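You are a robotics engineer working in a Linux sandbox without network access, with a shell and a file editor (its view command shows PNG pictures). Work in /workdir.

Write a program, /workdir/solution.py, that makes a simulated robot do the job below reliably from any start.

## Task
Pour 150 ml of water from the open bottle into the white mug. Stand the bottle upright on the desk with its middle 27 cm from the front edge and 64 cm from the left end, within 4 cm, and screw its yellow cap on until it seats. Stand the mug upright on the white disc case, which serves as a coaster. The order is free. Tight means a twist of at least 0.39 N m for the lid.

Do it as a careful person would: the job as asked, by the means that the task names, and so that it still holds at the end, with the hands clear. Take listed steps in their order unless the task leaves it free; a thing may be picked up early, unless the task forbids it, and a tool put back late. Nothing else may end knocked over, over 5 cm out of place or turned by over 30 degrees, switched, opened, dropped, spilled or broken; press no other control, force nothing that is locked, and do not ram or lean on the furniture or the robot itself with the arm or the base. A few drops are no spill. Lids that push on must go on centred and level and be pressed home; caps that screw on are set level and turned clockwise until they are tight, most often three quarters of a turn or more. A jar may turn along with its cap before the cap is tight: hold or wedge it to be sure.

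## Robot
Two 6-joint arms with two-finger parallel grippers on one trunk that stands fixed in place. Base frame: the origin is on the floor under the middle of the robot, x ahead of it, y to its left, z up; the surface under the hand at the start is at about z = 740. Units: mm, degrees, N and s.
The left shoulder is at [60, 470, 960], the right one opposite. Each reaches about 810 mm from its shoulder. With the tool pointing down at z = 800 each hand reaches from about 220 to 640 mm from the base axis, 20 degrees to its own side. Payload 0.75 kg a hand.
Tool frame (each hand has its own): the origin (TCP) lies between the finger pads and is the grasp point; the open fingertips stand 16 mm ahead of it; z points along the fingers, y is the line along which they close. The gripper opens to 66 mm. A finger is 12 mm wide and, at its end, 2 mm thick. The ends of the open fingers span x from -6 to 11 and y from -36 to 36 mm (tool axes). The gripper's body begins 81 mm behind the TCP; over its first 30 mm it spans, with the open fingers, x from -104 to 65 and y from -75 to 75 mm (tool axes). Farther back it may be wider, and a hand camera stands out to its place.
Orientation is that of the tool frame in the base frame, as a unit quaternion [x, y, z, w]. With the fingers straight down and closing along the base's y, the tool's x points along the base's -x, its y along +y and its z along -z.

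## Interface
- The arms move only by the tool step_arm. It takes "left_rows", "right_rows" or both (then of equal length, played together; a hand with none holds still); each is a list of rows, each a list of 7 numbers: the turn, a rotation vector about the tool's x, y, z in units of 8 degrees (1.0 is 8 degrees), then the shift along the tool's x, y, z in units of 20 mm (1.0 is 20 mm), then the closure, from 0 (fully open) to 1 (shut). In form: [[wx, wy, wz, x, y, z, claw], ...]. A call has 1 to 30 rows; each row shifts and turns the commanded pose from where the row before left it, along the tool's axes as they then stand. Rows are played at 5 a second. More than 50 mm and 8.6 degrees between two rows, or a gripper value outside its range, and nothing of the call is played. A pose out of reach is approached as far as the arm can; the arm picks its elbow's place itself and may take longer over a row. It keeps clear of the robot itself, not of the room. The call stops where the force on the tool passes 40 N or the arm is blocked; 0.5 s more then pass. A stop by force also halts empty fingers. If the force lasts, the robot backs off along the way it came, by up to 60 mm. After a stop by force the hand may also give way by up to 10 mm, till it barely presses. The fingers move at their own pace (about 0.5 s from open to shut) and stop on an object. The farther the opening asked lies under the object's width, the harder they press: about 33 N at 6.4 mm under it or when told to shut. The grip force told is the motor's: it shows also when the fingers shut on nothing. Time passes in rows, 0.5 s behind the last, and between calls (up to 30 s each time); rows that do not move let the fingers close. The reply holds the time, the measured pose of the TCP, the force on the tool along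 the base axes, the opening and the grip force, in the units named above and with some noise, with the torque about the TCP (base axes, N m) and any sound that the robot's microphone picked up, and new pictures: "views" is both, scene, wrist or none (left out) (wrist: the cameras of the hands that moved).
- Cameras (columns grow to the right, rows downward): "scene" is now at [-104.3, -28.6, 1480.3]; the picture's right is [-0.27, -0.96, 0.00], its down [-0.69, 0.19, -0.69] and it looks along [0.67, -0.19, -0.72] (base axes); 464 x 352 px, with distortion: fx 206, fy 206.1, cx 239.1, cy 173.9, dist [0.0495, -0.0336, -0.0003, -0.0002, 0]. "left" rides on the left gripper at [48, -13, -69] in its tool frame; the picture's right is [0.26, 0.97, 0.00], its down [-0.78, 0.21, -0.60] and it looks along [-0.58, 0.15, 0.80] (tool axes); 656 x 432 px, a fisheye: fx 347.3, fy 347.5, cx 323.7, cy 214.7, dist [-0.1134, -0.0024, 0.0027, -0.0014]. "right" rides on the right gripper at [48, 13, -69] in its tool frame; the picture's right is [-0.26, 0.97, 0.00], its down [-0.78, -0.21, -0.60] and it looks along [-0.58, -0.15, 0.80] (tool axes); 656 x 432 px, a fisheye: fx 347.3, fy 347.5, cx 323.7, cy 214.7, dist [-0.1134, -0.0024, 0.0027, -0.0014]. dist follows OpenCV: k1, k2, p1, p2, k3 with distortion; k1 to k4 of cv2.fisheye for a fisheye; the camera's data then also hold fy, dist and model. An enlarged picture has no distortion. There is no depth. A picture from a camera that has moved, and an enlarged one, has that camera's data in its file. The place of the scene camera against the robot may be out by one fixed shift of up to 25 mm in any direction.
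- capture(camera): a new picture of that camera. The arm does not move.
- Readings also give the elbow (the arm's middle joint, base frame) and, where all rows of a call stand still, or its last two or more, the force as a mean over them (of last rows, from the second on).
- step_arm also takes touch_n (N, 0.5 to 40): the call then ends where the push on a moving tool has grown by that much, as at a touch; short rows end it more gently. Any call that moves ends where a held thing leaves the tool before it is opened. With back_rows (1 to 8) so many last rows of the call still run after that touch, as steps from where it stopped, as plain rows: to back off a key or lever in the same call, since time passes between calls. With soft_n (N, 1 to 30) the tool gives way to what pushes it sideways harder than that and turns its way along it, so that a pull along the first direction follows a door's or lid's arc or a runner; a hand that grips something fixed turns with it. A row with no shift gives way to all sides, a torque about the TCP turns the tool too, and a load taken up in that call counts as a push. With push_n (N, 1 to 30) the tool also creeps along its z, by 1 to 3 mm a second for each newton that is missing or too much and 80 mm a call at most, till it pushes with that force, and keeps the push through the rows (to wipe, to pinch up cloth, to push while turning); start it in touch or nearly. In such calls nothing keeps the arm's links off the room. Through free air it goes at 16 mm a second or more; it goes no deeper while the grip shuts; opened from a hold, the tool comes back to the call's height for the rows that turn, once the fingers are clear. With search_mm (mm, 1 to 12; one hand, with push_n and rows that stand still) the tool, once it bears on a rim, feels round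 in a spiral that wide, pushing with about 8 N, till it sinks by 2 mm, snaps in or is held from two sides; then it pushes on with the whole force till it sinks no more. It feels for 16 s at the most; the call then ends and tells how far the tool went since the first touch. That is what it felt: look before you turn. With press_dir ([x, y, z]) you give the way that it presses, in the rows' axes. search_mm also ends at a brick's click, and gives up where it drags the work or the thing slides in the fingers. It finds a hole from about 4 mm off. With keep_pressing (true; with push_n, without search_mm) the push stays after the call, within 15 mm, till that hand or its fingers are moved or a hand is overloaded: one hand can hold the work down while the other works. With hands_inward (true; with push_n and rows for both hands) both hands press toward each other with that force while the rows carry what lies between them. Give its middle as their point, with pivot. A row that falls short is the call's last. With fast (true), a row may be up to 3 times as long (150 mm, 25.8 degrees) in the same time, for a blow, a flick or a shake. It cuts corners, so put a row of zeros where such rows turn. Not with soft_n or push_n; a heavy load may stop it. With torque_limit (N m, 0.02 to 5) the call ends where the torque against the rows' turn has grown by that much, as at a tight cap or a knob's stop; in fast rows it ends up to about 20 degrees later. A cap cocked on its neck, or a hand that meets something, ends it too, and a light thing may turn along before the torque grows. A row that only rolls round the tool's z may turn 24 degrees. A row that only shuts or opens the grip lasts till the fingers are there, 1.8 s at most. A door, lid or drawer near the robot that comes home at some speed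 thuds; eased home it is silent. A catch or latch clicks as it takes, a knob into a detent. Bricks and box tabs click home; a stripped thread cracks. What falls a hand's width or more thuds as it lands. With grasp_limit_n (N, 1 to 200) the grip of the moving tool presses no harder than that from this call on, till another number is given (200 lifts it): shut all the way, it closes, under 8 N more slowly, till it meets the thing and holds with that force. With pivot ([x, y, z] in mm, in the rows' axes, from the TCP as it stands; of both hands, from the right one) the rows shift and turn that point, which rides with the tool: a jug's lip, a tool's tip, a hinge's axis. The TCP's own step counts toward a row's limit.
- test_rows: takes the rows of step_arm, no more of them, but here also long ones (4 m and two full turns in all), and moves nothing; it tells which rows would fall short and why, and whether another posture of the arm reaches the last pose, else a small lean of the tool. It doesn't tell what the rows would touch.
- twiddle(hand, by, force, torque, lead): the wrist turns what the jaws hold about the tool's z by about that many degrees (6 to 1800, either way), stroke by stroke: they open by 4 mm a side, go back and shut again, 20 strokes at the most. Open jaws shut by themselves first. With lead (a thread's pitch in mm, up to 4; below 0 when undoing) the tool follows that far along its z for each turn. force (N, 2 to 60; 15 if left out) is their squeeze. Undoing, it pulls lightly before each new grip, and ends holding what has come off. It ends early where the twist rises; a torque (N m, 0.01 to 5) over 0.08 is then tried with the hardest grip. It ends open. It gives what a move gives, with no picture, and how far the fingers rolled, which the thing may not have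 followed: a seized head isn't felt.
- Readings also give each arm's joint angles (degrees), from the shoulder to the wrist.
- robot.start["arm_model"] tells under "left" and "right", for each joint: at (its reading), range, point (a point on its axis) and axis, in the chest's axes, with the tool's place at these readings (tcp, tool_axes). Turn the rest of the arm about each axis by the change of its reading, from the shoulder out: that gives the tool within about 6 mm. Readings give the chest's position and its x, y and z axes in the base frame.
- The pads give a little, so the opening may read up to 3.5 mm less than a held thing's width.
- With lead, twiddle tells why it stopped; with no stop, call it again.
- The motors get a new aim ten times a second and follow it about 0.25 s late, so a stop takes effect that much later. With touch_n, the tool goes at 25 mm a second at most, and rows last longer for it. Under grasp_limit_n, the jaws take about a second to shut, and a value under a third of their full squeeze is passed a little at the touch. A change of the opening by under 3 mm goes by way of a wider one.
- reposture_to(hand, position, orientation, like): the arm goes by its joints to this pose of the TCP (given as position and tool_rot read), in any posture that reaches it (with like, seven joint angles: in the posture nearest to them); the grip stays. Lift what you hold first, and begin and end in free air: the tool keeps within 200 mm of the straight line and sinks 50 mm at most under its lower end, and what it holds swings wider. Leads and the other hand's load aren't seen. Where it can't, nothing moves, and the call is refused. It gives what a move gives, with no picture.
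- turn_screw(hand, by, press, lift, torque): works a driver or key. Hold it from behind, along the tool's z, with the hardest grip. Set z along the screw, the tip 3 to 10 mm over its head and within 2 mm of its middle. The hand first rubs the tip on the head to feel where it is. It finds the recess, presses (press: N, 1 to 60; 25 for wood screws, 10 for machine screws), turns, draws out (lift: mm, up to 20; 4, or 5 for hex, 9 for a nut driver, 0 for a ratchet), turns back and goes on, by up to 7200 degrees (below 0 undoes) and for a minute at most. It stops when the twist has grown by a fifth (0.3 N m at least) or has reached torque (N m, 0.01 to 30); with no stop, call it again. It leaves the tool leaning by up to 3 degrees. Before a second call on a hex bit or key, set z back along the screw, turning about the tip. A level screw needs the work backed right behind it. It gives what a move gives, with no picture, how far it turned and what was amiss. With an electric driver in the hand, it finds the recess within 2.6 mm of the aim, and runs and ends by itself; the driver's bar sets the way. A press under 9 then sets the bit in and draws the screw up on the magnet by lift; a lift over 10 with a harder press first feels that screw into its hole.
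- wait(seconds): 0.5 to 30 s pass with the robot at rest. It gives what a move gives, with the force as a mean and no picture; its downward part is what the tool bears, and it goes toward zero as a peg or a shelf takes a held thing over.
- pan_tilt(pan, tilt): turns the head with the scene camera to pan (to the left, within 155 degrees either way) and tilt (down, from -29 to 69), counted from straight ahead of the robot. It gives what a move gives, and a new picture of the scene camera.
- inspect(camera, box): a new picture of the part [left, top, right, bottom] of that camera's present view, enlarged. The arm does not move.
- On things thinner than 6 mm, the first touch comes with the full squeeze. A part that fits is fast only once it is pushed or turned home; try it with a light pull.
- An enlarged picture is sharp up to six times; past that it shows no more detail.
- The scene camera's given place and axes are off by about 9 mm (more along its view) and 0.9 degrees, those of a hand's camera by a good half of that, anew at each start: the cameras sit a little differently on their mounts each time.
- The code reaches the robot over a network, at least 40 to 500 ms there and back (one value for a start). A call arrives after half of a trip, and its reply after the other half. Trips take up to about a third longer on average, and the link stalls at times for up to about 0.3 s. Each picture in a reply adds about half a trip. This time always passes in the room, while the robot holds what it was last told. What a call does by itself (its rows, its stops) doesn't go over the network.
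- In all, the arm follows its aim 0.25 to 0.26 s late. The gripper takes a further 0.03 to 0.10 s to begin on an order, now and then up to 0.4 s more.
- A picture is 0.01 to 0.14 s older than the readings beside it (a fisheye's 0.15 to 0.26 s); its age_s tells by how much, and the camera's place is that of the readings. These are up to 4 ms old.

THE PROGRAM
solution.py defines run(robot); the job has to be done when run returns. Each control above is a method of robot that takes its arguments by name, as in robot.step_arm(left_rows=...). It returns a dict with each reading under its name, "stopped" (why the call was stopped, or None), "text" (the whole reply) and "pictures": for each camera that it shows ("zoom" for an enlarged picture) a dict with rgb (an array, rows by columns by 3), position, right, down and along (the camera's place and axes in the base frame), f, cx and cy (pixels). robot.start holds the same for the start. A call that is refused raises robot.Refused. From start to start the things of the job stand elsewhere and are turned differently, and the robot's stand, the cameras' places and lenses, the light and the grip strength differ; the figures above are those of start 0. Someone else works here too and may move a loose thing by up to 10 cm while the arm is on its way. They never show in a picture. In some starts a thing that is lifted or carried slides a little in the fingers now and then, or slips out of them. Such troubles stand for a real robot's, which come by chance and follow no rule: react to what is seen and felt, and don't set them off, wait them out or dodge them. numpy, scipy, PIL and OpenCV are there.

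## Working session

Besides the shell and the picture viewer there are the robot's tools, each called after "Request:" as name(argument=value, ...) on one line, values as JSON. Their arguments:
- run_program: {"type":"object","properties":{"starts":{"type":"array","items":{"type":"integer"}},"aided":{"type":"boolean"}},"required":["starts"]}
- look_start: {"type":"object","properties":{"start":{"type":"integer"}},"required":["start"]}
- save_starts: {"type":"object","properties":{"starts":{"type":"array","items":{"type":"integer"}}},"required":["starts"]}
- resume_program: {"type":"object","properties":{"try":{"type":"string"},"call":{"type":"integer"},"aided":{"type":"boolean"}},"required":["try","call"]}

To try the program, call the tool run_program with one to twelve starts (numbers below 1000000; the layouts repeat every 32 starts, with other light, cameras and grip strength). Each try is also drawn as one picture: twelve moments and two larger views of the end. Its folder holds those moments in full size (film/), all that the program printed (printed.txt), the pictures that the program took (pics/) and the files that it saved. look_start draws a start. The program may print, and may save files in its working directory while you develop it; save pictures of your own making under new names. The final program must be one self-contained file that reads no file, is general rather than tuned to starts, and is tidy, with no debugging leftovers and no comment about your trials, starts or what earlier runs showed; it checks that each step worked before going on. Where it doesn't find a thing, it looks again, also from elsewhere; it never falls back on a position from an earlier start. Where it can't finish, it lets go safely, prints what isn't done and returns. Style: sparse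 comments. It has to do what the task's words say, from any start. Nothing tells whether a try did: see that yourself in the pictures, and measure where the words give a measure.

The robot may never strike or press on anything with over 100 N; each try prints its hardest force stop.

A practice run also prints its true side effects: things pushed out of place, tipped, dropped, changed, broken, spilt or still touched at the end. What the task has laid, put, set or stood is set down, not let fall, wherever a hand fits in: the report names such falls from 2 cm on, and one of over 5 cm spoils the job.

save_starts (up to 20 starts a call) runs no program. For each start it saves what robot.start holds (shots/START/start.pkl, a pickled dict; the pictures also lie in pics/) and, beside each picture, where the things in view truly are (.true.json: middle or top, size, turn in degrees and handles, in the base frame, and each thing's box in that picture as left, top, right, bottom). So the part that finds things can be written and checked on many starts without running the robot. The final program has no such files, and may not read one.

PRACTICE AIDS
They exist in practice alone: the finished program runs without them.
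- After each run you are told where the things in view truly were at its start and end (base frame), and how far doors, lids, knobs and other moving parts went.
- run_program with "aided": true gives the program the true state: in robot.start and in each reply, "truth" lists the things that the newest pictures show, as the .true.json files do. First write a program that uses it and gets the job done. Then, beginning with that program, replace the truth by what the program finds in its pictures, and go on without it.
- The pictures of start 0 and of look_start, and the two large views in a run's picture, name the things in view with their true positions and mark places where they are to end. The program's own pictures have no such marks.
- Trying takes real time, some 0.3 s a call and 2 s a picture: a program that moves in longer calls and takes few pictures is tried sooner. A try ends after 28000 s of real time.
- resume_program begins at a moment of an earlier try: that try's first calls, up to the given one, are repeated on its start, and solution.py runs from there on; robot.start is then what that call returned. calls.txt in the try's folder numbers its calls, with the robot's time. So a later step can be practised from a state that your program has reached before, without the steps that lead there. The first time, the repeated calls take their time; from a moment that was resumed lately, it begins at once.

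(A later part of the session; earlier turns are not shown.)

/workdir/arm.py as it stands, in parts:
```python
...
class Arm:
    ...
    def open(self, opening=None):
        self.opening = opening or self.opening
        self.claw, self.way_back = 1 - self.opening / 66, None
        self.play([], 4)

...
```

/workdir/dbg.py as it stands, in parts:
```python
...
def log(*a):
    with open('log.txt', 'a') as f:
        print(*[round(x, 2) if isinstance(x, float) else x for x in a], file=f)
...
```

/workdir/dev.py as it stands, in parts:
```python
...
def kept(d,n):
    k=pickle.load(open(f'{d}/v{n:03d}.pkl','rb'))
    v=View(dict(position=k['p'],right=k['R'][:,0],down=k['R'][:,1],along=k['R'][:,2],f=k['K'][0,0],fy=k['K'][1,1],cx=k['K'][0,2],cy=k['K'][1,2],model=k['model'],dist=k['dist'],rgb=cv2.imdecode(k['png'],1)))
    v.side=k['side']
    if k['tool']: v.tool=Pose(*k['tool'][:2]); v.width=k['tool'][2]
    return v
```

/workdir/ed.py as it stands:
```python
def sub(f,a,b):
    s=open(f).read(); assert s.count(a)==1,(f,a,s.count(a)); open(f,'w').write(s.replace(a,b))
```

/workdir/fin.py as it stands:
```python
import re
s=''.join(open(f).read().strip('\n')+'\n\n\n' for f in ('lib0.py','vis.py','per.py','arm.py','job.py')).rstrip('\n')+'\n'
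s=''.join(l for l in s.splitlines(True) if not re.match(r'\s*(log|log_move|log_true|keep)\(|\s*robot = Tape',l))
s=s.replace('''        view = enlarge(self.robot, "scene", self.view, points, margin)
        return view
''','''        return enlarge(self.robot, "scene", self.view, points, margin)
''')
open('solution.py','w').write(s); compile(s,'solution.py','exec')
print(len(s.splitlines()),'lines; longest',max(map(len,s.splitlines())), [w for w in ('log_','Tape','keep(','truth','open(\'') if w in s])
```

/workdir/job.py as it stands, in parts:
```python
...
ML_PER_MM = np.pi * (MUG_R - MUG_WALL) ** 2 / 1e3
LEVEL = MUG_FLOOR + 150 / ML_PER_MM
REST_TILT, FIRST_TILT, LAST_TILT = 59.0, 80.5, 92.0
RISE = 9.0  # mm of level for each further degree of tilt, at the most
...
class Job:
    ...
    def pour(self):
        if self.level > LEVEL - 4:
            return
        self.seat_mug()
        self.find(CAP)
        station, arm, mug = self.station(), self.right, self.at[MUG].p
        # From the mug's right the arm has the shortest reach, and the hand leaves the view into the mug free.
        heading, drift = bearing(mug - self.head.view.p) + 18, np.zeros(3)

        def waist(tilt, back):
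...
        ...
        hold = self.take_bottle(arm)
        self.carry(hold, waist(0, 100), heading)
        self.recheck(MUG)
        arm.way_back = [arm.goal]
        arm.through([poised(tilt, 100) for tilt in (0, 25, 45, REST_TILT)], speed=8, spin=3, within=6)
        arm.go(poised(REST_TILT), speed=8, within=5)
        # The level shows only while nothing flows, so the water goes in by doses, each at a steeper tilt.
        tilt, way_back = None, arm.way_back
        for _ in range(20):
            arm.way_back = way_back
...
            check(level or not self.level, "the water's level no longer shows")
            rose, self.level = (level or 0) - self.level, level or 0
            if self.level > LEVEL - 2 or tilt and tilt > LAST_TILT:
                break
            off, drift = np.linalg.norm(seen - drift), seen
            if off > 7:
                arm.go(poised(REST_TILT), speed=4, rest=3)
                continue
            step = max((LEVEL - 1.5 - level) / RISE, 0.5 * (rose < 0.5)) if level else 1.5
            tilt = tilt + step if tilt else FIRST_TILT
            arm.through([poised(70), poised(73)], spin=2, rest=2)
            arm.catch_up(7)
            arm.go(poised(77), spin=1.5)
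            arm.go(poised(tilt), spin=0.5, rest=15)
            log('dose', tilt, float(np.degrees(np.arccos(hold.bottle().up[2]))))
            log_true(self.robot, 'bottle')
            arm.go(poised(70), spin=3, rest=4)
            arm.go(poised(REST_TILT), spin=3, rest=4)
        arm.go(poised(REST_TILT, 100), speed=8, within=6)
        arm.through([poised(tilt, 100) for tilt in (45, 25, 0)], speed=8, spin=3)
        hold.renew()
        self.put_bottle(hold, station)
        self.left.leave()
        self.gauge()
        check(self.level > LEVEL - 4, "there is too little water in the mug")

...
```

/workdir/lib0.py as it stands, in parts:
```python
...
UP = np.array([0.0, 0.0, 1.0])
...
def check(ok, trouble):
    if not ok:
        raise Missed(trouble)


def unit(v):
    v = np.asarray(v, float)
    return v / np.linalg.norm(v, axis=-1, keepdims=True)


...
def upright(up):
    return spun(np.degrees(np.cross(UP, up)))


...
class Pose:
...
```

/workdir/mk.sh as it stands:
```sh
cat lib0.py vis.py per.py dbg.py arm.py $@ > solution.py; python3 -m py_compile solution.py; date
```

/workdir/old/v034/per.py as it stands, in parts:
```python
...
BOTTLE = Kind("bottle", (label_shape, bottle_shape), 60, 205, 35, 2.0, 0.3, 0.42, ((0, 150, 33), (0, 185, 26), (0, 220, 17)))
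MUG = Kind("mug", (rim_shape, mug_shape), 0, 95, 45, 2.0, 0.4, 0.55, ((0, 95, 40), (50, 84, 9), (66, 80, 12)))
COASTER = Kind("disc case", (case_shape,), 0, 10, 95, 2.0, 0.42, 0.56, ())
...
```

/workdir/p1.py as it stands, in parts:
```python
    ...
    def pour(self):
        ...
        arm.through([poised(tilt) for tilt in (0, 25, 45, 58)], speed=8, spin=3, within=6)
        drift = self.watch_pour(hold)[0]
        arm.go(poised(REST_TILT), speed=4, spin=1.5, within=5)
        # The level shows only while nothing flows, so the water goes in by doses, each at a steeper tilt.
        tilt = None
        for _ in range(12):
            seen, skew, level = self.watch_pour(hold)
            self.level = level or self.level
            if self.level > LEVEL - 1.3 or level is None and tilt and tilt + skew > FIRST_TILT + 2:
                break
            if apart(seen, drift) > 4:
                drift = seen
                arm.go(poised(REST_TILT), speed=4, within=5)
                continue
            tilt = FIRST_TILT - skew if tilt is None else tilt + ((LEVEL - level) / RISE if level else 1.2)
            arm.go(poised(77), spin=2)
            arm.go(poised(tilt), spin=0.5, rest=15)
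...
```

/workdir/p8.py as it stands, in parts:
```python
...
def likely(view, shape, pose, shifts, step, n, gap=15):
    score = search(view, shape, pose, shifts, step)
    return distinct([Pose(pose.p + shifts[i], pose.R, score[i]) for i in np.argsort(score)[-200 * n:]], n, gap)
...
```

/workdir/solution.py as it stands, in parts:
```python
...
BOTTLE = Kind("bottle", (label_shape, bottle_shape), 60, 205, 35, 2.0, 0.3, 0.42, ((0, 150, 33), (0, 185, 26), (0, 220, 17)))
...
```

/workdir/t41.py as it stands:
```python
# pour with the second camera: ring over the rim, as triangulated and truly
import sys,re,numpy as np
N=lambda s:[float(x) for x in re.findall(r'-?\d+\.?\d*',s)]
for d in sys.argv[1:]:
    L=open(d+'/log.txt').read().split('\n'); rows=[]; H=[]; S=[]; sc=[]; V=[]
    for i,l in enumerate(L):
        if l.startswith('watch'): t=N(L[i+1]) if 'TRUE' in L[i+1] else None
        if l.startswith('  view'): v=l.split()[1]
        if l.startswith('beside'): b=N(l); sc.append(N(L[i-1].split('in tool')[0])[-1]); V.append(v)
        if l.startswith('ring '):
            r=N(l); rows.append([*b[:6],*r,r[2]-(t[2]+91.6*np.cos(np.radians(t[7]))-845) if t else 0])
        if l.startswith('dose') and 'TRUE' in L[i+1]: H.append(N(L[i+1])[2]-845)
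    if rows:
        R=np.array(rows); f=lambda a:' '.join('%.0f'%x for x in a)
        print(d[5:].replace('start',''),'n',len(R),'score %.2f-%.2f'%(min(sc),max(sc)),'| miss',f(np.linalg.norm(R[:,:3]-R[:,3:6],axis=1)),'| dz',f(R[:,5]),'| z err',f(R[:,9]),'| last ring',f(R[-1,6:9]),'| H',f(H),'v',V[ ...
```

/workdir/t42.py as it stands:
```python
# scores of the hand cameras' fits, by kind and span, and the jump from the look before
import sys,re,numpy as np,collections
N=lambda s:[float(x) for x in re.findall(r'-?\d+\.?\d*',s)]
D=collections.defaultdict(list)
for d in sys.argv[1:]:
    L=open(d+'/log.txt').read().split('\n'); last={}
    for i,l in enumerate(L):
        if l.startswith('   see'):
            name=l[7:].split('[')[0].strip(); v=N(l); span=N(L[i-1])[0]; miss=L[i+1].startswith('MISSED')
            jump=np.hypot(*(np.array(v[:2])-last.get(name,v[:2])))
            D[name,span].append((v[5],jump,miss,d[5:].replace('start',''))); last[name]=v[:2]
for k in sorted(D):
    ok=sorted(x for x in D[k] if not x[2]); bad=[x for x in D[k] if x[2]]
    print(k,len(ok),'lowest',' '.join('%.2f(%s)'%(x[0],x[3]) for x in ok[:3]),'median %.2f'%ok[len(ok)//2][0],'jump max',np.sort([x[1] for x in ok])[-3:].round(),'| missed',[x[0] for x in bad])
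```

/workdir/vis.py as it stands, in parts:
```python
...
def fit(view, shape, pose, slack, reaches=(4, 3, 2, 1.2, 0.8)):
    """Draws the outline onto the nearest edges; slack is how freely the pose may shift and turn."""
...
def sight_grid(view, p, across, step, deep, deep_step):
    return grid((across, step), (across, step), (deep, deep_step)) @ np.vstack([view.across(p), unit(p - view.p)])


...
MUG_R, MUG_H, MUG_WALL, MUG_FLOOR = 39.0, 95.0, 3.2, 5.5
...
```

View /workdir/pics/m.png

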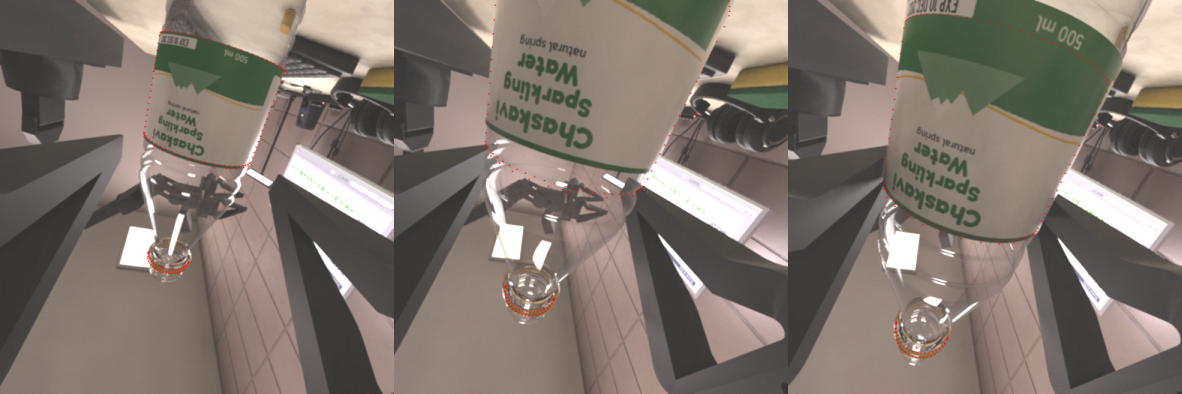

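```bash
cd /workdir && cat > t44.py <<'E'
from dev import *
import sys,re
from multiprocessing import Pool
N=lambda s:[float(x) for x in re.findall(r'-?\d+\.?\d*',s)]
def see(view,kind,guess,span,tilt=6):
    ends = guess([kind.low * UP, kind.high * UP]); g=kind.grain
    shifts = sight_grid(view, ends.mean(0), span, g, 0.7 * span, 3 * g)
    found = likely(view, kind.shapes[0], guess, shifts, g, 1 + span // 5, 7 * g)
    for shape in kind.shapes:
        found = [fit(view, shape, f, (30, 30, 30, tilt, tilt, 0), g * np.array([2.5, 2, 1.5, 1, 0.6, 0.4])) for f in found]
    return max(found, key=lambda f: f.score)
P=lambda v:Pose(v[:3],upright(unit([v[3]/57.3,v[4]/57.3,1])))
def one(d):
    L=open(d+'/log.txt').read().split('\n'); out=[]
    for i,l in enumerate(L):
        if l.startswith('   see bottle ['):
            v=N(l)
            if N(L[i-1])[0]==6:
                n=int(L[i-2].split()[1]); view=kept(d,n)
                r=[see(view,BOTTLE,P(last),s) for s in (12,16)]
                out.append((d[5:],n,v[5],*[x.score for x in r],*[np.linalg.norm(x(100*UP)-P(v)(100*UP)) for x in r]))
            last=v
    return out
with Pool(2) as p: R=sum(p.map(one,sys.argv[1:]),[])
print(len(R),np.mean([r[2:5] for r in R],0))
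for r in R:
    if max(r[5:])>2.5 or min(r[2:5])<.42: print(r[0],r[1],np.array(r[2:]))
E
python3 t44.py runs/035_* runs/036_* runs/037_*
```

```text
142 [0.56 0.56 0.56]
036_start100 71 [0.52 0.44 0.44 3.17 3.17]
036_start108 106 [0.24 0.46 0.45 7.89 7.89]
036_start108 107 [0.35 0.35 0.35 0.06 0.06]
037_start112 59 [0.41 0.41 0.41 0.04 0.04]
037_start122 50 [0.39 0.39 0.39 0.09 0.09]
037_start123 59 [0.62 0.54 0.54 6.1  6.1 ]
```

```bash
cd /workdir && sed -i 's/found = likely(view, kind.shapes\[0\], guess, shifts, g, 1 + span \/\/ 5, 7 \* g)/found = [guess] + likely(view, kind.shapes[0], guess, shifts, g, 1 + span \/\/ 5, 7 * g)/' t44.py arm.py && grep -n "likely" arm.py && sed -i 's/for s in (12,16)/for s in (6,12)/' t44.py && python3 t44.py runs/035_* runs/036_* runs/037_*
```

```text
257:        found = [guess] + likely(view, kind.shapes[0], guess, shifts, g, 1 + span // 5, 7 * g)
142 [0.56 0.56 0.56]
035_start100 57 [0.5  0.51 0.51 2.61 0.13]
036_start108 106 [0.24 0.45 0.46 7.9  7.89]
036_start108 107 [0.35 0.35 0.35 0.06 0.06]
037_start112 59 [0.41 0.41 0.41 0.04 0.04]
037_start122 50 [0.39 0.39 0.39 0.09 0.09]
```

```bash
cd /workdir && cat > p16.py <<'E'
from ed import sub
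sub('per.py','0, 95, 45, 2.0, 0.4, 0.55','0, 95, 45, 2.0, 0.45, 0.55')
sub('job.py','59.0, 80.5, 92.0','59.0, 79.5, 92.0')
sub('job.py','''LEVEL = MUG_FLOOR + 150 / ML_PER_MM
''','''LEVEL, LEAST_LEVEL = MUG_FLOOR + 150 / ML_PER_MM, MUG_FLOOR + 140 / ML_PER_MM
''')
sub('job.py','''        if self.level > LEVEL - 4:
''','''        if self.level > LEAST_LEVEL:
''')
sub('job.py','check(self.level > LEVEL - 4,','check(self.level > LEAST_LEVEL,')
sub('job.py','if self.level > LEVEL - 2 or','if self.level > LEVEL - 1.3 or')
sub('job.py','max((LEVEL - 1.5 - level) / RISE, 0.5 * (rose < 0.5)) if level else 1.5','max((LEVEL - 0.6 - level) / RISE, 0.4 * (rose < 0.5)) if level else 1.3')
sub('job.py','''        for _ in range(20):
            arm.way_back = way_back''','''        for _ in range(30):
            arm.way_back = way_back''')
E
python3 p16.py && sh mk.sh job.py
```

```text
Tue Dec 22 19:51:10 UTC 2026
```

Request:
run_program(starts=[124,125,126,127,128,129,130,131,132,133,141,142], aided=true)

```text
start 124: the program ran to its end; ended at 926 s after 584 calls; force stops 0; side effects: none; picture: runs/038_start124/film.png
truly, at the start (base frame, mm): water bottle middle [427.0, -123.0, 846.0], turned -95.0 degrees; mug middle [376.0, 15.0, 787.0], turned -163.0 degrees; left desk end top [465.0, -155.0, 740.0], turned -90.0 degrees; sealed white disc case middle [540.0, -50.0, 745.0], turned -90.0 degrees; lid middle [310.0, -250.0, 746.0], turned -90.0 degrees
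truly, at the end (base frame, mm): water bottle middle [392.0, -159.0, 846.0], turned -160.0 degrees; mug middle [521.0, -55.0, 798.0], turned -165.0 degrees; sealed white disc case middle [542.0, -49.0, 745.0], turned -90.0 degrees; lid middle [392.0, -159.0, 950.0], turned -15.0 degrees; keyboard middle [465.0, -500.0, 753.0], turned -88.0 degrees; sponge middle [588.0, -260.0, 756.0]; black headphones middle [684.0, -400.0, 783.0], turned -90.0 degrees; microfibre cloth middle [601.0, 279.0, 743.0], its own corners [[424.0, 437.0, 743.0], [445.0, 114.0, 744.0], [767.0, 128.0, 743.0], [747.0, 450.0, 745.0]], 100% lying open; snack bar middle [715.0, -272.0, 750.0], turned -6.0 degrees; spare mains plug middle [799.0, -441.0, 748.0], turned 8.0 degrees; grey headphones middle [699.0, -141.0, 783.0], turned -102.0 degrees; monitor middle [881.0, -634.0, 1087.0], turned to 0.0 degrees (shut 0.0, open -8.0); passive speaker middle [855.0, -280.0, 804.0], turned -90.0 degrees; spare appliance plug middle [845.0, -422.0, 750.0], turned 25.0 degrees
truly, parts that move: monitor turns from 0 (shut) to -8 (open) degrees: 0 at the start, 0 to 0 on the way, 0 at the end
seat_mug: the right hand's camera lost sight of the mug
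pour: the bottle has slid in the fingers
close_bottle: the bottle has slid in the fingers
stand_bottle: the bottle has slid in the fingers
Done, with about 151 ml in the mug.

start 125: the program ran to its end; ended at 639 s after 391 calls; force stops 0; side effects: none; picture: runs/038_start125/film.png
truly, at the start (base frame, mm): water bottle middle [497.0, -93.0, 846.0], turned 21.0 degrees; mug middle [391.0, 80.0, 787.0], turned -66.0 degrees; left desk end top [465.0, -55.0, 740.0], turned -90.0 degrees; sealed white disc case middle [540.0, 50.0, 745.0], turned -90.0 degrees; lid middle [310.0, -150.0, 746.0], turned -90.0 degrees; sponge middle [588.0, -160.0, 756.0]; keyboard middle [465.0, -400.0, 753.0], turned -88.0 degrees
truly, at the end (base frame, mm): water bottle middle [391.0, -66.0, 846.0], turned 127.0 degrees; mug middle [555.0, 39.0, 798.0], turned -62.0 degrees; left desk end top [465.0, -55.0, 740.0], turned -90.0 degrees; sealed white disc case middle [541.0, 50.0, 745.0], turned -90.0 degrees; microfibre cloth middle [601.0, 379.0, 743.0], its own corners [[424.0, 537.0, 743.0], [445.0, 214.0, 744.0], [767.0, 228.0, 743.0], [747.0, 550.0, 745.0]], 100% lying open; keyboard middle [465.0, -400.0, 753.0], turned -88.0 degrees; lid middle [391.0, -66.0, 950.0], turned 72.0 degrees
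truly, parts that move: monitor turns from 0 (shut) to -8 (open) degrees: 0 at the start, 0 to 0 on the way, 0 at the end; first amplifier level knob turns from 0 (shut) to 270 (open) degrees: 25 at the start, 25 to 25 on the way, 25 at the end
close_bottle: the bottle has slid in the fingers
Done, with about 152 ml in the mug.

start 126: the program ran to its end; ended at 723 s after 487 calls; force stops 0; side effects: none; picture: runs/038_start126/film.png
truly, at the start (base frame, mm): water bottle middle [419.0, -46.0, 846.0], turned 26.0 degrees; mug middle [398.0, 85.0, 787.0], turned -77.0 degrees; left desk end top [465.0, -105.0, 740.0], turned -90.0 degrees; sealed white disc case middle [540.0, 0.0, 745.0], turned -90.0 degrees; lid middle [310.0, -200.0, 746.0], turned -90.0 degrees; sponge middle [588.0, -210.0, 756.0]
truly, at the end (base frame, mm): water bottle middle [387.0, -127.0, 846.0], turned 44.0 degrees; mug middle [545.0, -20.0, 798.0], turned -104.0 degrees; left desk end top [465.0, -105.0, 740.0], turned -90.0 degrees; sealed white disc case middle [539.0, 3.0, 745.0], turned -90.0 degrees; microfibre cloth middle [601.0, 329.0, 743.0], its own corners [[424.0, 487.0, 743.0], [445.0, 164.0, 744.0], [767.0, 178.0, 743.0], [747.0, 500.0, 745.0]], 100% lying open; keyboard middle [465.0, -450.0, 753.0], turned -88.0 degrees; lid middle [387.0, -127.0, 950.0], turned 42.0 degrees
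truly, parts that move: monitor turns from 0 (shut) to -8 (open) degrees: 0 at the start, 0 to 0 on the way, 0 at the end
seat_mug: the mug has slid in the fingers
Done, with about 148 ml in the mug.

start 127: the program ran to its end; ended at 581 s after 415 calls; force stops 0; side effects: none; picture: runs/038_start127/film.png
truly, at the start (base frame, mm): water bottle middle [404.0, -95.0, 846.0], turned 90.0 degrees; mug middle [363.0, 9.0, 787.0], turned -154.0 degrees; left desk end top [465.0, -155.0, 740.0], turned -90.0 degrees; sealed white disc case middle [540.0, -50.0, 745.0], turned -90.0 degrees; lid middle [310.0, -250.0, 746.0], turned -90.0 degrees; sponge middle [588.0, -260.0, 756.0]
truly, at the end (base frame, mm): water bottle middle [383.0, -166.0, 846.0], turned 81.0 degrees; mug middle [520.0, -51.0, 798.0], turned -113.0 degrees; left desk end top [465.0, -155.0, 740.0], turned -90.0 degrees; sealed white disc case middle [541.0, -49.0, 745.0], turned -90.0 degrees; lid middle [383.0, -166.0, 950.0], turned 42.0 degrees; microfibre cloth middle [601.0, 279.0, 743.0], its own corners [[424.0, 437.0, 743.0], [445.0, 114.0, 744.0], [767.0, 128.0, 743.0], [747.0, 450.0, 745.0]], 100% lying open; keyboard middle [465.0, -500.0, 753.0], turned -88.0 degrees; sponge middle [588.0, -260.0, 756.0]; black headphones middle [684.0, -400.0, 783.0], turned -90.0 degrees
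truly, parts that move: monitor turns from 0 (shut) to -8 (open) degrees: 0 at the start, 0 to 0 on the way, 0 at the end
seat_mug: the mug has slid in the fingers
Done, with about 145 ml in the mug.

start 128: the program ran to its end; ended at 822 s after 451 calls; force stops 0; side effects: none; picture: runs/038_start128/film.png
truly, at the start (base frame, mm): water bottle middle [433.0, -159.0, 846.0], turned 131.0 degrees; mug middle [398.0, 68.0, 787.0], turned 169.0 degrees; left desk end top [465.0, -105.0, 740.0], turned -90.0 degrees; sealed white disc case middle [540.0, 0.0, 745.0], turned -90.0 degrees; keyboard middle [465.0, -450.0, 753.0], turned -88.0 degrees; lid middle [310.0, -200.0, 746.0], turned -90.0 degrees; sponge middle [588.0, -210.0, 756.0]; black headphones middle [684.0, -350.0, 783.0], turned -90.0 degrees
truly, at the end (base frame, mm): water bottle middle [389.0, -109.0, 846.0], turned 77.0 degrees; mug middle [532.0, 4.0, 798.0], turned 147.0 degrees; sealed white disc case middle [548.0, -3.0, 745.0], turned -90.0 degrees; keyboard middle [465.0, -450.0, 753.0], turned -88.0 degrees; microfibre cloth middle [601.0, 329.0, 743.0], its own corners [[424.0, 487.0, 743.0], [445.0, 164.0, 744.0], [767.0, 178.0, 743.0], [747.0, 500.0, 745.0]], 100% lying open; lid middle [389.0, -109.0, 950.0], turned -12.0 degrees; black headphones middle [684.0, -350.0, 783.0], turned -90.0 degrees; sponge middle [588.0, -210.0, 756.0]; snack bar middle [715.0, -222.0, 750.0], turned -6.0 degrees; monitor middle [881.0, -584.0, 1087.0], turned to 0.0 degrees (shut 0.0, open -8.0); spare appliance plug middle [845.0, -372.0, 750.0], turned 25.0 degrees; spare mains cable middle [869.0, -427.0, 767.0]
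truly, parts that move: monitor turns from 0 (shut) to -8 (open) degrees: 0 at the start, 0 to 0 on the way, 0 at the end
close_bottle: the bottle has slid in the fingers
stand_bottle: the bottle has slid in the fingers
Done, with about 153 ml in the mug.

start 129: the program ran to its end; ended at 592 s after 416 calls; force stops 0; side effects: none; picture: runs/038_start129/film.png
truly, at the start (base frame, mm): water bottle middle [455.0, -94.0, 846.0], turned -3.0 degrees; mug middle [452.0, 26.0, 787.0], turned 88.0 degrees; left desk end top [515.0, -155.0, 740.0], turned -90.0 degrees; sealed white disc case middle [590.0, -50.0, 745.0], turned -90.0 degrees; lid middle [360.0, -250.0, 746.0], turned -90.0 degrees
truly, at the end (base frame, mm): water bottle middle [441.0, -169.0, 846.0], turned -61.0 degrees; mug middle [585.0, -32.0, 798.0], turned 85.0 degrees; left desk end top [515.0, -155.0, 740.0], turned -90.0 degrees; sealed white disc case middle [590.0, -50.0, 745.0], turned -90.0 degrees; lid middle [441.0, -169.0, 950.0], turned 36.0 degrees; microfibre cloth middle [651.0, 279.0, 743.0], its own corners [[474.0, 437.0, 743.0], [495.0, 114.0, 744.0], [817.0, 128.0, 743.0], [797.0, 450.0, 745.0]], 100% lying open; keyboard middle [515.0, -500.0, 753.0], turned -88.0 degrees
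Done, with about 152 ml in the mug.

start 130: the program ran to its end; ended at 453 s after 339 calls; force stops 0; side effects: none; picture: runs/038_start130/film.png
truly, at the start (base frame, mm): water bottle middle [468.0, -143.0, 846.0], turned 125.0 degrees; mug middle [366.0, 63.0, 787.0], turned 162.0 degrees; left desk end top [465.0, -105.0, 740.0], turned -90.0 degrees; sealed white disc case middle [540.0, 0.0, 745.0], turned -90.0 degrees; keyboard middle [465.0, -450.0, 753.0], turned -88.0 degrees; sponge middle [588.0, -210.0, 756.0]; lid middle [310.0, -200.0, 746.0], turned -90.0 degrees; black headphones middle [684.0, -350.0, 783.0], turned -90.0 degrees; snack bar middle [715.0, -222.0, 750.0], turned -6.0 degrees
truly, at the end (base frame, mm): water bottle middle [397.0, -122.0, 846.0], turned 144.0 degrees; mug middle [530.0, 4.0, 798.0], turned 155.0 degrees; left desk end top [465.0, -105.0, 740.0], turned -90.0 degrees; sealed white disc case middle [542.0, -1.0, 745.0], turned -90.0 degrees; microfibre cloth middle [601.0, 329.0, 743.0], its own corners [[424.0, 487.0, 743.0], [445.0, 164.0, 744.0], [767.0, 178.0, 743.0], [747.0, 500.0, 745.0]], 100% lying open; keyboard middle [465.0, -450.0, 753.0], turned -88.0 degrees; lid middle [397.0, -122.0, 950.0], turned 45.0 degrees
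truly, parts that move: monitor turns from 0 (shut) to -8 (open) degrees: 0 at the start, 0 to 0 on the way, 0 at the end
Done, with about 146 ml in the mug.

start 131: the program ran to its end; ended at 857 s after 636 calls; force stops 0; side effects: none; picture: runs/038_start131/film.png
truly, at the start (base frame, mm): water bottle middle [548.0, -182.0, 846.0], turned 15.0 degrees; mug middle [444.0, 21.0, 787.0], turned 166.0 degrees; left desk end top [515.0, -155.0, 740.0], turned -90.0 degrees; sealed white disc case middle [590.0, -50.0, 745.0], turned -90.0 degrees; lid middle [360.0, -250.0, 746.0], turned -90.0 degrees; sponge middle [638.0, -260.0, 756.0]; keyboard middle [515.0, -500.0, 753.0], turned -88.0 degrees
truly, at the end (base frame, mm): water bottle middle [447.0, -178.0, 846.0], turned -9.0 degrees; mug middle [592.0, -36.0, 798.0], turned 167.0 degrees; left desk end top [515.0, -155.0, 740.0], turned -90.0 degrees; sealed white disc case middle [596.0, -50.0, 745.0], turned -93.0 degrees; lid middle [447.0, -178.0, 950.0], turned 29.0 degrees; microfibre cloth middle [651.0, 279.0, 743.0], its own corners [[474.0, 437.0, 743.0], [495.0, 114.0, 744.0], [817.0, 128.0, 743.0], [797.0, 450.0, 745.0]], 100% lying open; keyboard middle [515.0, -500.0, 753.0], turned -88.0 degrees
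seat_mug: the mug has slid in the fingers
seat_mug: the mug isn't on the middle of the case
pour: the bottle has slid in the fingers
pour: the bottle has slid in the fingers
Done, with about 147 ml in the mug.

start 132: the program ran to its end; ended at 866 s after 499 calls; force stops 0; side effects: none; picture: runs/038_start132/film.png
truly, at the start (base frame, mm): water bottle middle [391.0, -63.0, 846.0], turned 32.0 degrees; mug middle [376.0, 63.0, 787.0], turned -109.0 degrees; left desk end top [465.0, -105.0, 740.0], turned -90.0 degrees; sealed white disc case middle [540.0, 0.0, 745.0], turned -90.0 degrees; lid middle [310.0, -200.0, 746.0], turned -90.0 degrees; sponge middle [588.0, -210.0, 756.0]
truly, at the end (base frame, mm): water bottle middle [393.0, -132.0, 846.0], turned -28.0 degrees; mug middle [547.0, -11.0, 798.0], turned -106.0 degrees; left desk end top [465.0, -105.0, 740.0], turned -90.0 degrees; sealed white disc case middle [537.0, 2.0, 745.0], turned -90.0 degrees; microfibre cloth middle [601.0, 329.0, 743.0], its own corners [[424.0, 487.0, 743.0], [445.0, 164.0, 744.0], [767.0, 178.0, 743.0], [747.0, 500.0, 745.0]], 100% lying open; keyboard middle [465.0, -450.0, 753.0], turned -88.0 degrees; lid middle [393.0, -132.0, 950.0], turned 31.0 degrees
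truly, parts that move: monitor turns from 0 (shut) to -8 (open) degrees: 0 at the start, 0 to 0 on the way, 0 at the end; first amplifier level knob turns from 0 (shut) to 270 (open) degrees: 25 at the start, 25 to 25 on the way, 25 at the end
seat_mug: the bottle has slid in the fingers
pour: the bottle has slid in the fingers
Done, with about 146 ml in the mug.

start 133: the program ran to its end; ended at 762 s after 431 calls; force stops 0; side effects: none; picture: runs/038_start133/film.png
truly, at the start (base frame, mm): water bottle middle [408.0, -1.0, 846.0], turned 90.0 degrees; mug middle [375.0, 134.0, 787.0], turned -85.0 degrees; left desk end top [465.0, -55.0, 740.0], turned -90.0 degrees; sealed white disc case middle [540.0, 50.0, 745.0], turned -90.0 degrees; lid middle [310.0, -150.0, 746.0], turned -90.0 degrees; sponge middle [588.0, -160.0, 756.0]
truly, at the end (base frame, mm): water bottle middle [394.0, -88.0, 846.0], turned 125.0 degrees; mug middle [542.0, 27.0, 798.0], turned -95.0 degrees; left desk end top [465.0, -55.0, 740.0], turned -90.0 degrees; sealed white disc case middle [541.0, 50.0, 745.0], turned -90.0 degrees; microfibre cloth middle [601.0, 379.0, 743.0], its own corners [[424.0, 537.0, 743.0], [445.0, 214.0, 744.0], [768.0, 228.0, 743.0], [747.0, 550.0, 745.0]], 100% lying open; keyboard middle [465.0, -400.0, 753.0], turned -88.0 degrees; lid middle [394.0, -88.0, 950.0], turned 58.0 degrees
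truly, parts that move: monitor turns from 0 (shut) to -8 (open) degrees: 0 at the start, 0 to 0 on the way, 0 at the end; second amplifier level knob turns from 0 (shut) to 270 (open) degrees: 50 at the start, 50 to 50 on the way, 50 at the end; first amplifier level knob turns from 0 (shut) to 270 (open) degrees: 25 at the start, 25 to 25 on the way, 25 at the end
Done, with about 152 ml in the mug.

start 141: the program ran to its end; ended at 730 s after 461 calls; force stops 0; side effects: none; picture: runs/038_start141/film.png
truly, at the start (base frame, mm): water bottle middle [420.0, -29.0, 846.0], turned 150.0 degrees; mug middle [404.0, 76.0, 787.0], turned -178.0 degrees; left desk end top [465.0, -105.0, 740.0], turned -90.0 degrees; sealed white disc case middle [540.0, 0.0, 745.0], turned -90.0 degrees; lid middle [310.0, -200.0, 746.0], turned -90.0 degrees; sponge middle [588.0, -210.0, 756.0]
truly, at the end (base frame, mm): water bottle middle [375.0, -123.0, 846.0], turned 135.0 degrees; mug middle [526.0, -12.0, 798.0], turned -118.0 degrees; left desk end top [465.0, -105.0, 740.0], turned -90.0 degrees; sealed white disc case middle [542.0, -2.0, 745.0], turned -90.0 degrees; microfibre cloth middle [601.0, 329.0, 743.0], its own corners [[424.0, 487.0, 743.0], [445.0, 164.0, 744.0], [767.0, 178.0, 743.0], [747.0, 500.0, 745.0]], 100% lying open; keyboard middle [465.0, -450.0, 753.0], turned -88.0 degrees; lid middle [375.0, -123.0, 950.0], turned 30.0 degrees
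truly, parts that move: monitor turns from 0 (shut) to -8 (open) degrees: 0 at the start, 0 to 0 on the way, 0 at the end
Done, with about 148 ml in the mug.

start 142: the program ran to its end; ended at 629 s after 418 calls; force stops 0; side effects: none; picture: runs/038_start142/film.png
truly, at the start (base frame, mm): water bottle middle [406.0, -84.0, 846.0], turned -22.0 degrees; mug middle [414.0, 33.0, 787.0], turned -95.0 degrees; left desk end top [465.0, -155.0, 740.0], turned -90.0 degrees; sealed white disc case middle [540.0, -50.0, 745.0], turned -90.0 degrees; lid middle [310.0, -250.0, 746.0], turned -90.0 degrees; sponge middle [588.0, -260.0, 756.0]
truly, at the end (base frame, mm): water bottle middle [400.0, -171.0, 846.0], turned -7.0 degrees; mug middle [548.0, -51.0, 798.0], turned -26.0 degrees; left desk end top [465.0, -155.0, 740.0], turned -90.0 degrees; sealed white disc case middle [539.0, -49.0, 745.0], turned -90.0 degrees; lid middle [400.0, -171.0, 950.0], turned 46.0 degrees; microfibre cloth middle [601.0, 279.0, 743.0], its own corners [[424.0, 437.0, 743.0], [445.0, 114.0, 744.0], [767.0, 128.0, 743.0], [747.0, 450.0, 745.0]], 100% lying open; keyboard middle [465.0, -500.0, 753.0], turned -88.0 degrees; sponge middle [588.0, -260.0, 756.0]; black headphones middle [684.0, -400.0, 783.0], turned -90.0 degrees
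truly, parts that move: monitor turns from 0 (shut) to -8 (open) degrees: 0 at the start, 0 to 0 on the way, 0 at the end
pour: the bottle has slid in the fingers
Done, with about 149 ml in the mug.
```

```bash
cd /workdir
cat > t45.py <<'E'
# what was true at each mishap
import sys,re
N=lambda s:[float(x) for x in re.findall(r'-?\d+\.?\d*',s)]
for d in sys.argv[1:]:
    L=open(d+'/log.txt').read().split('\n')
    for i,l in enumerate(L):
        if l.startswith('====='): step=l[6:]
        if l.startswith('MISSED'):
            k='bottle' if 'bottle' in l else 'mug'
            t=next((N(x) for x in L[i+1:i+5] if 'TRUE' in x and k in x),None)
            print(d[5:].replace('start',''),step,'|',l[7:45],'|',L[i-1][:16] if L[i-1].startswith('slid') else '','| tilt',t and t[7],'foot',t and t[8])
E
python3 t45.py runs/038_* runs/037_* runs/036_* | grep -v "lost sight of the m"; python3 t41.py runs/038* | sed 's/| miss[^|]*//; s/| dz[^|]*//' | cut -c1-170; for d in runs/038_*; do echo -n "$(basename $d) "; grep "^twist" $d/log.txt | tail -1 | tr '\n' ' '; echo; done | tr '\n' ';'
```

```text
038_124 seat_mug | the right hand's camera lost sight of  |  | tilt 0.0 foot 740.0
038_124 pour | the bottle has slid in the fingers | slid 13.16 58.6 | tilt 1.0 foot 774.0
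038_124 close_bottle | the bottle has slid in the fingers | slid 24.59 57.5 | tilt 1.0 foot 740.0
038_124 stand_bottle | the bottle has slid in the fingers | slid 17.9 58.6 | tilt 2.0 foot 739.0
038_125 close_bottle | the bottle has slid in the fingers | slid 22.67 57.9 | tilt 1.0 foot 748.0
038_126 seat_mug | the mug has slid in the fingers |  | tilt 12.0 foot 760.0
038_127 seat_mug | the mug has slid in the fingers |  | tilt 10.0 foot 765.0
038_128 close_bottle | the bottle has slid in the fingers | slid 14.13 58.4 | tilt 1.0 foot 748.0
038_128 stand_bottle | the bottle has slid in the fingers | slid 16.24 58.2 | tilt 1.0 foot 744.0
038_131 seat_mug | the mug has slid in the fingers |  | tilt 6.0 foot 750.0
038_131 seat_mug | the mug isn't on the middle of the cas |  | tilt 0.0 foot 750.0
038_131 pour | the bottle has slid in the fingers | slid 20.62 58.6 | tilt 1.0 foot 739.0
038_131 pour | the bottle has slid in the fingers | slid 14.6 58.5 | tilt 2.0 foot 760.0
038_132 seat_mug | the bottle has slid in the fingers | slid 14.64 57.4 | tilt 0.0 foot 746.0
038_132 pour | the bottle has slid in the fingers | slid 31.8 57.5 | tilt 0.0 foot 740.0
038_142 pour | the bottle has slid in the fingers | slid 18.52 58.9 | tilt 0.0 foot 769.0
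037_112 seat_mug | the mug has slid in the fingers |  | tilt 5.0 foot 747.0
037_113 seat_mug | the left hand's camera lost sight of t |  | tilt 0.0 foot 740.0
037_114 seat_mug | the left hand's camera lost sight of t |  | tilt 0.0 foot 740.0
037_114 seat_mug | the mug has slid in the fingers |  | tilt 11.0 foot 756.0
037_118 seat_mug | the left hand's camera lost sight of t |  | tilt 0.0 foot 740.0
037_119 pour | the bottle has slid in the fingers | slid 15.98 56.6 | tilt 6.0 foot 769.0
037_120 seat_mug | the left hand's camera lost sight of t |  | tilt 0.0 foot 740.0
036_100 seat_mug | the left hand's camera lost sight of t |  | tilt 0.0 foot 740.0
036_106 seat_mug | the bottle has slid in the fingers | slid 15.27 58.5 | tilt 1.0 foot 747.0
036_108 pour | the bottle has slid in the fingers | slid 19.42 58.4 | tilt 2.0 foot 773.0
038_124 n 7 score 0.43-0.56 | z err -6 -5 -4 -4 -4 -6 -4 | last ring 15 -49 75 | H 52 52 52 54 55 v 109 121
038_125 n 10 score 0.57-0.69 | z err 1 1 1 1 1 0 -0 1 1 0 | last ring 20 -47 66 | H 43 41 43 44 43 45 42 43 v 50 68
038_126 n 10 score 0.61-0.75 | z err -0 -1 -1 -0 -1 -0 -1 0 -1 -1 | last ring 17 -50 69 | H 41 39 40 39 40 40 40 42 v 81 99
038_127 n 9 score 0.51-0.62 | z err -4 -3 -3 -3 -3 -3 -4 -4 -2 | last ring 16 -50 73 | H 45 45 46 46 46 47 47 v 68 84
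038_128 n 8 score 0.46-0.68 | z err -1 -1 -1 -1 -1 -2 -1 -3 | last ring 15 -48 68 | H 44 44 44 46 47 48 v 50 64
038_129 n 7 score 0.61-0.71 | z err -2 -1 -1 -2 -2 -1 -1 | last ring 16 -47 63 | H 38 39 39 40 39 v 76 88
038_130 n 6 score 0.57-0.81 | z err -1 -0 -0 0 -1 0 | last ring 19 -44 66 | H 41 41 42 43 44 v 50 60
038_131 n 11 score 0.56-0.72 | z err -1 -1 -1 -1 -0 -0 -1 -0 -2 -2 -1 | last ring 13 -47 67 | H 36 35 43 43 43 44 45 45 40 40 v 134 154
038_132 n 8 score 0.64-0.79 | z err -2 -2 -3 -2 -3 -3 -2 -2 | last ring 14 -46 64 | H 36 36 36 36 37 38 39 v 100 114
038_133 n 9 score 0.46-0.65 | z err -2 -1 -1 -1 -1 -1 -1 -1 -1 | last ring 15 -46 63 | H 35 35 35 36 37 37 39 v 66 82
038_141 n 8 score 0.58-0.73 | z err -3 -2 -2 -3 -3 -2 -3 -3 | last ring 16 -45 64 | H 45 46 45 46 47 48 42 v 69 83
038_142 n 10 score 0.54-0.61 | z err 2 2 2 2 2 2 2 1 3 2 | last ring 19 -52 66 | H 42 41 41 40 40 40 39 40 v 66 84
038_start124 twist 262 0.62 ;038_start125 twist 266 0.62 ;038_start126 twist 266 0.74 ;038_start127 twist 266 0.72 ;038_start128 twist 262 0.66 ;038_start129 twist 258 0.65 ;038_start130 twist 262 0.63 ;038_start131 twist 262 0.64 ;038_start132 twist 262 0.63 ;038_start133 twist 266 0.71 ;038_start141 twist 278 0.67 ;038_start142 twist 262 0.66 ;
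```

```bash
cd /workdir && python3 fin.py && wc solution.py && grep -n -i -E "log\(|keep\(|tape|truth|debug|dbg|open\(|pickle|start [0-9]|trial" solution.py; awk 'length>120{print FILENAME": "FNR": "length}' solution.py; python3 -m pyflakes solution.py 2>&1 | head; python3 -c "import ast;ast.parse(open('solution.py').read())"; diff old/solution_034.py solution.py
```

```text
1303 lines; longest 133 []
 1303  7310 59234 solution.py
155:    c = np.log(rgb.astype(np.float32) + 10)
625:    def open(self, opening=None):
679:            self.open()
928:        arm.open(66)
936:        # The label fills the open jaws, so they go round the taper and slide down from there.
1030:        arm.open(44)
1070:        arm.open(66)
1162:        arm.open(48)
1232:            arm.open()
solution.py: 354: 125
solution.py: 443: 121
solution.py: 461: 121
solution.py: 489: 121
solution.py: 660: 126
solution.py: 704: 127
solution.py: 706: 133
solution.py: 1036: 127
solution.py: 1163: 129
python3.13: No module named pyflakes
64a65,70
> def crossing(eye, through, other_eye, other_through):
>     """The point of the first line of sight that is nearest to the second."""
>     share = np.linalg.lstsq(np.c_[through - eye, other_eye - other_through], other_eye - eye, rcond=None)[0][0]
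>     return eye + share * (through - eye)
> 
> 
349c355
< MUG = Kind("mug", (rim_shape, mug_shape), 0, 95, 45, 2.0, 0.4, 0.55, ((0, 95, 40), (50, 84, 9), (66, 80, 12)))
---
> MUG = Kind("mug", (rim_shape, mug_shape), 0, 95, 45, 2.0, 0.45, 0.55, ((0, 95, 40), (50, 84, 9), (66, 80, 12)))
596a603,608
>     def catch_up(self, within):
>         """Like trim, in one slow move that leaves the tool's turn as it is."""
>         d = np.clip(self.goal.p - self.pose.p, -25, 25)
>         if np.linalg.norm(d) > within:
>             self.play(self.aim.toward(self.aim.moved(0.85 * d), 5), 2)
> 
690c702
<         found = likely(view, kind.shapes[0], guess, shifts, g, 1 + span // 5, 7 * g)
---
>         found = [guess] + likely(view, kind.shapes[0], guess, shifts, g, 1 + span // 5, 7 * g)
714,715c726,727
< LEVEL = MUG_FLOOR + 150 / ML_PER_MM
< REST_TILT, FIRST_TILT, LAST_TILT = 62.0, 80.5, 92.0
---
> LEVEL, LEAST_LEVEL = MUG_FLOOR + 150 / ML_PER_MM, MUG_FLOOR + 140 / ML_PER_MM
> REST_TILT, FIRST_TILT, LAST_TILT = 59.0, 79.5, 92.0
718,719c730,731
< TRIES = 4
< GRIP_Z, CARRY, SWING = 100.0, 25.0, 5.0
---
> TRIES = 8
> GRIP_Z, CARRY, STAGE, SWING = 100.0, 25.0, 22.0, 5.0
757c769
<     """Points from start to end that bend round the near side of the centre."""
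---
>     """Stages from start to end that bend round the near side of the centre."""
759,760c771,774
<     bow = [centre + r * along(a) for r, a in np.linspace(*ends, 8)]
<     return [np.array([*p[:2], start[2]]) for p in bow + [end]]
---
>     bow = np.array([start, *(centre + r * along(a) for r, a in np.linspace(*ends, 12)), end])
>     length = np.r_[0, np.cumsum(apart(bow[1:], bow[:-1]))]
>     marks = np.linspace(0, length[-1], int(length[-1] / STAGE) + 2)[1:]
>     return [np.array([np.interp(m, length, bow[:, 0]), np.interp(m, length, bow[:, 1]), start[2]]) for m in marks]
773c787
<         self.waist = self.inside(GRIP_Z * UP)
---
>         self.waist, self.width = self.inside(GRIP_Z * UP), arm.width
787c801
<         slid = np.linalg.norm(self.inside(GRIP_Z * UP) - self.waist)
---
>         slid, self.width = np.linalg.norm(self.inside(GRIP_Z * UP) - self.waist), self.arm.width
940,943c954,958
<         headings = np.linspace(hold.heading, heading, len(points))
<         arm.through([hold.tool(p, h) for p, h in zip(points, headings)], speed=12, spin=4, rest=3)
<         hold.heading = heading
<         hold.renew()
---
>         for point, turned in zip(points, np.linspace(hold.heading, heading, len(points) + 1)[1:]):
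>             arm.way_back, hold.heading = [], turned
>             arm.go(hold.tool(point, hold.heading), speed=8, spin=3)
>             if point is points[-1] or abs(arm.width - hold.width) > 0.9:
>                 hold.renew()
1045c1060
<         above = top_hold(place + self.right.bias + CROWN * UP, UP, self.right.radial(place), 45)
---
>         above = top_hold(place + self.right.bias + CROWN * UP, UP, self.right.radial(place), 60)
1049c1064
<         return self.free_place(self.goal + [-70, 70, 0], 145, lambda place: self.workable(place, 10))
---
>         return self.free_place(self.goal + [-70, 70, 0], 140, lambda place: self.workable(place, 10))
1051c1066,1075
<     def watch_pour(self, hold):
---
>     def overlook(self, heading):
>         """Posts the left hand's camera beside the mug; gives the frame that carries places round the rim over to it."""
>         arm, R, rim = self.left, attitude(heading, 45), self.at[MUG](MUG_H * UP)
>         arm.park()
>         arm.open(66)
>         arm.go(Pose(rim + arm.bias + 35 * UP - 200 * R[:, 2], R), speed=25, rest=8)
>         mug = arm.see(MUG, self.sight(arm, MUG))
>         return Pose(mug(MUG_H * UP), upright(mug.up)) * Pose(-rim)
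> 
>     def watch_pour(self, hold, beside):
1062a1087,1088
>         neck = self.left.see(NECK, beside * bottle.moved(ring - bottle(RING_LOW * UP)), 24, 2)
>         ring = crossing(view.p, ring, *beside.local([self.left.eye.p, neck(RING_LOW * UP)]))
1066c1092
<         if self.level > LEVEL - 4:
---
>         if self.level > LEAST_LEVEL:
1075c1101
<             reach = np.interp(tilt, [REST_TILT, 70], [128, 119])
---
>             reach = np.interp(tilt, [REST_TILT, 70], [136, 119])
1080a1107
>         beside = self.overlook(heading - 90)
1089c1116
<         for _ in range(20):
---
>         for _ in range(30):
1091c1118
<             seen, level = self.watch_pour(hold)
---
>             seen, level = self.watch_pour(hold, beside)
1094c1121
<             if self.level > LEVEL - 2 or tilt and tilt > LAST_TILT:
---
>             if self.level > LEVEL - 1.3 or tilt and tilt > LAST_TILT:
1096,1098c1123,1125
<             if apart(seen, drift) > 4:
<                 drift = seen
<                 arm.go(poised(REST_TILT), speed=4, within=5)
---
>             off, drift = np.linalg.norm(seen - drift), seen
>             if off > 7:
>                 arm.go(poised(REST_TILT), speed=4, rest=3)
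1100c1127
<             step = max((LEVEL - 1.5 - level) / RISE, 0.5 * (rose < 0.5)) if level else 1.5
---
>             step = max((LEVEL - 0.6 - level) / RISE, 0.4 * (rose < 0.5)) if level else 1.3
1102c1129,1131
<             arm.through([poised(70), poised(77)], spin=2)
---
>             arm.through([poised(70), poised(73)], spin=2, rest=2)
>             arm.catch_up(7)
>             arm.go(poised(77), spin=1.5)
1109a1139
>         self.left.leave()
1111c1141
<         check(self.level > LEVEL - 4, "there is too little water in the mug")
---
>         check(self.level > LEAST_LEVEL, "there is too little water in the mug")
```

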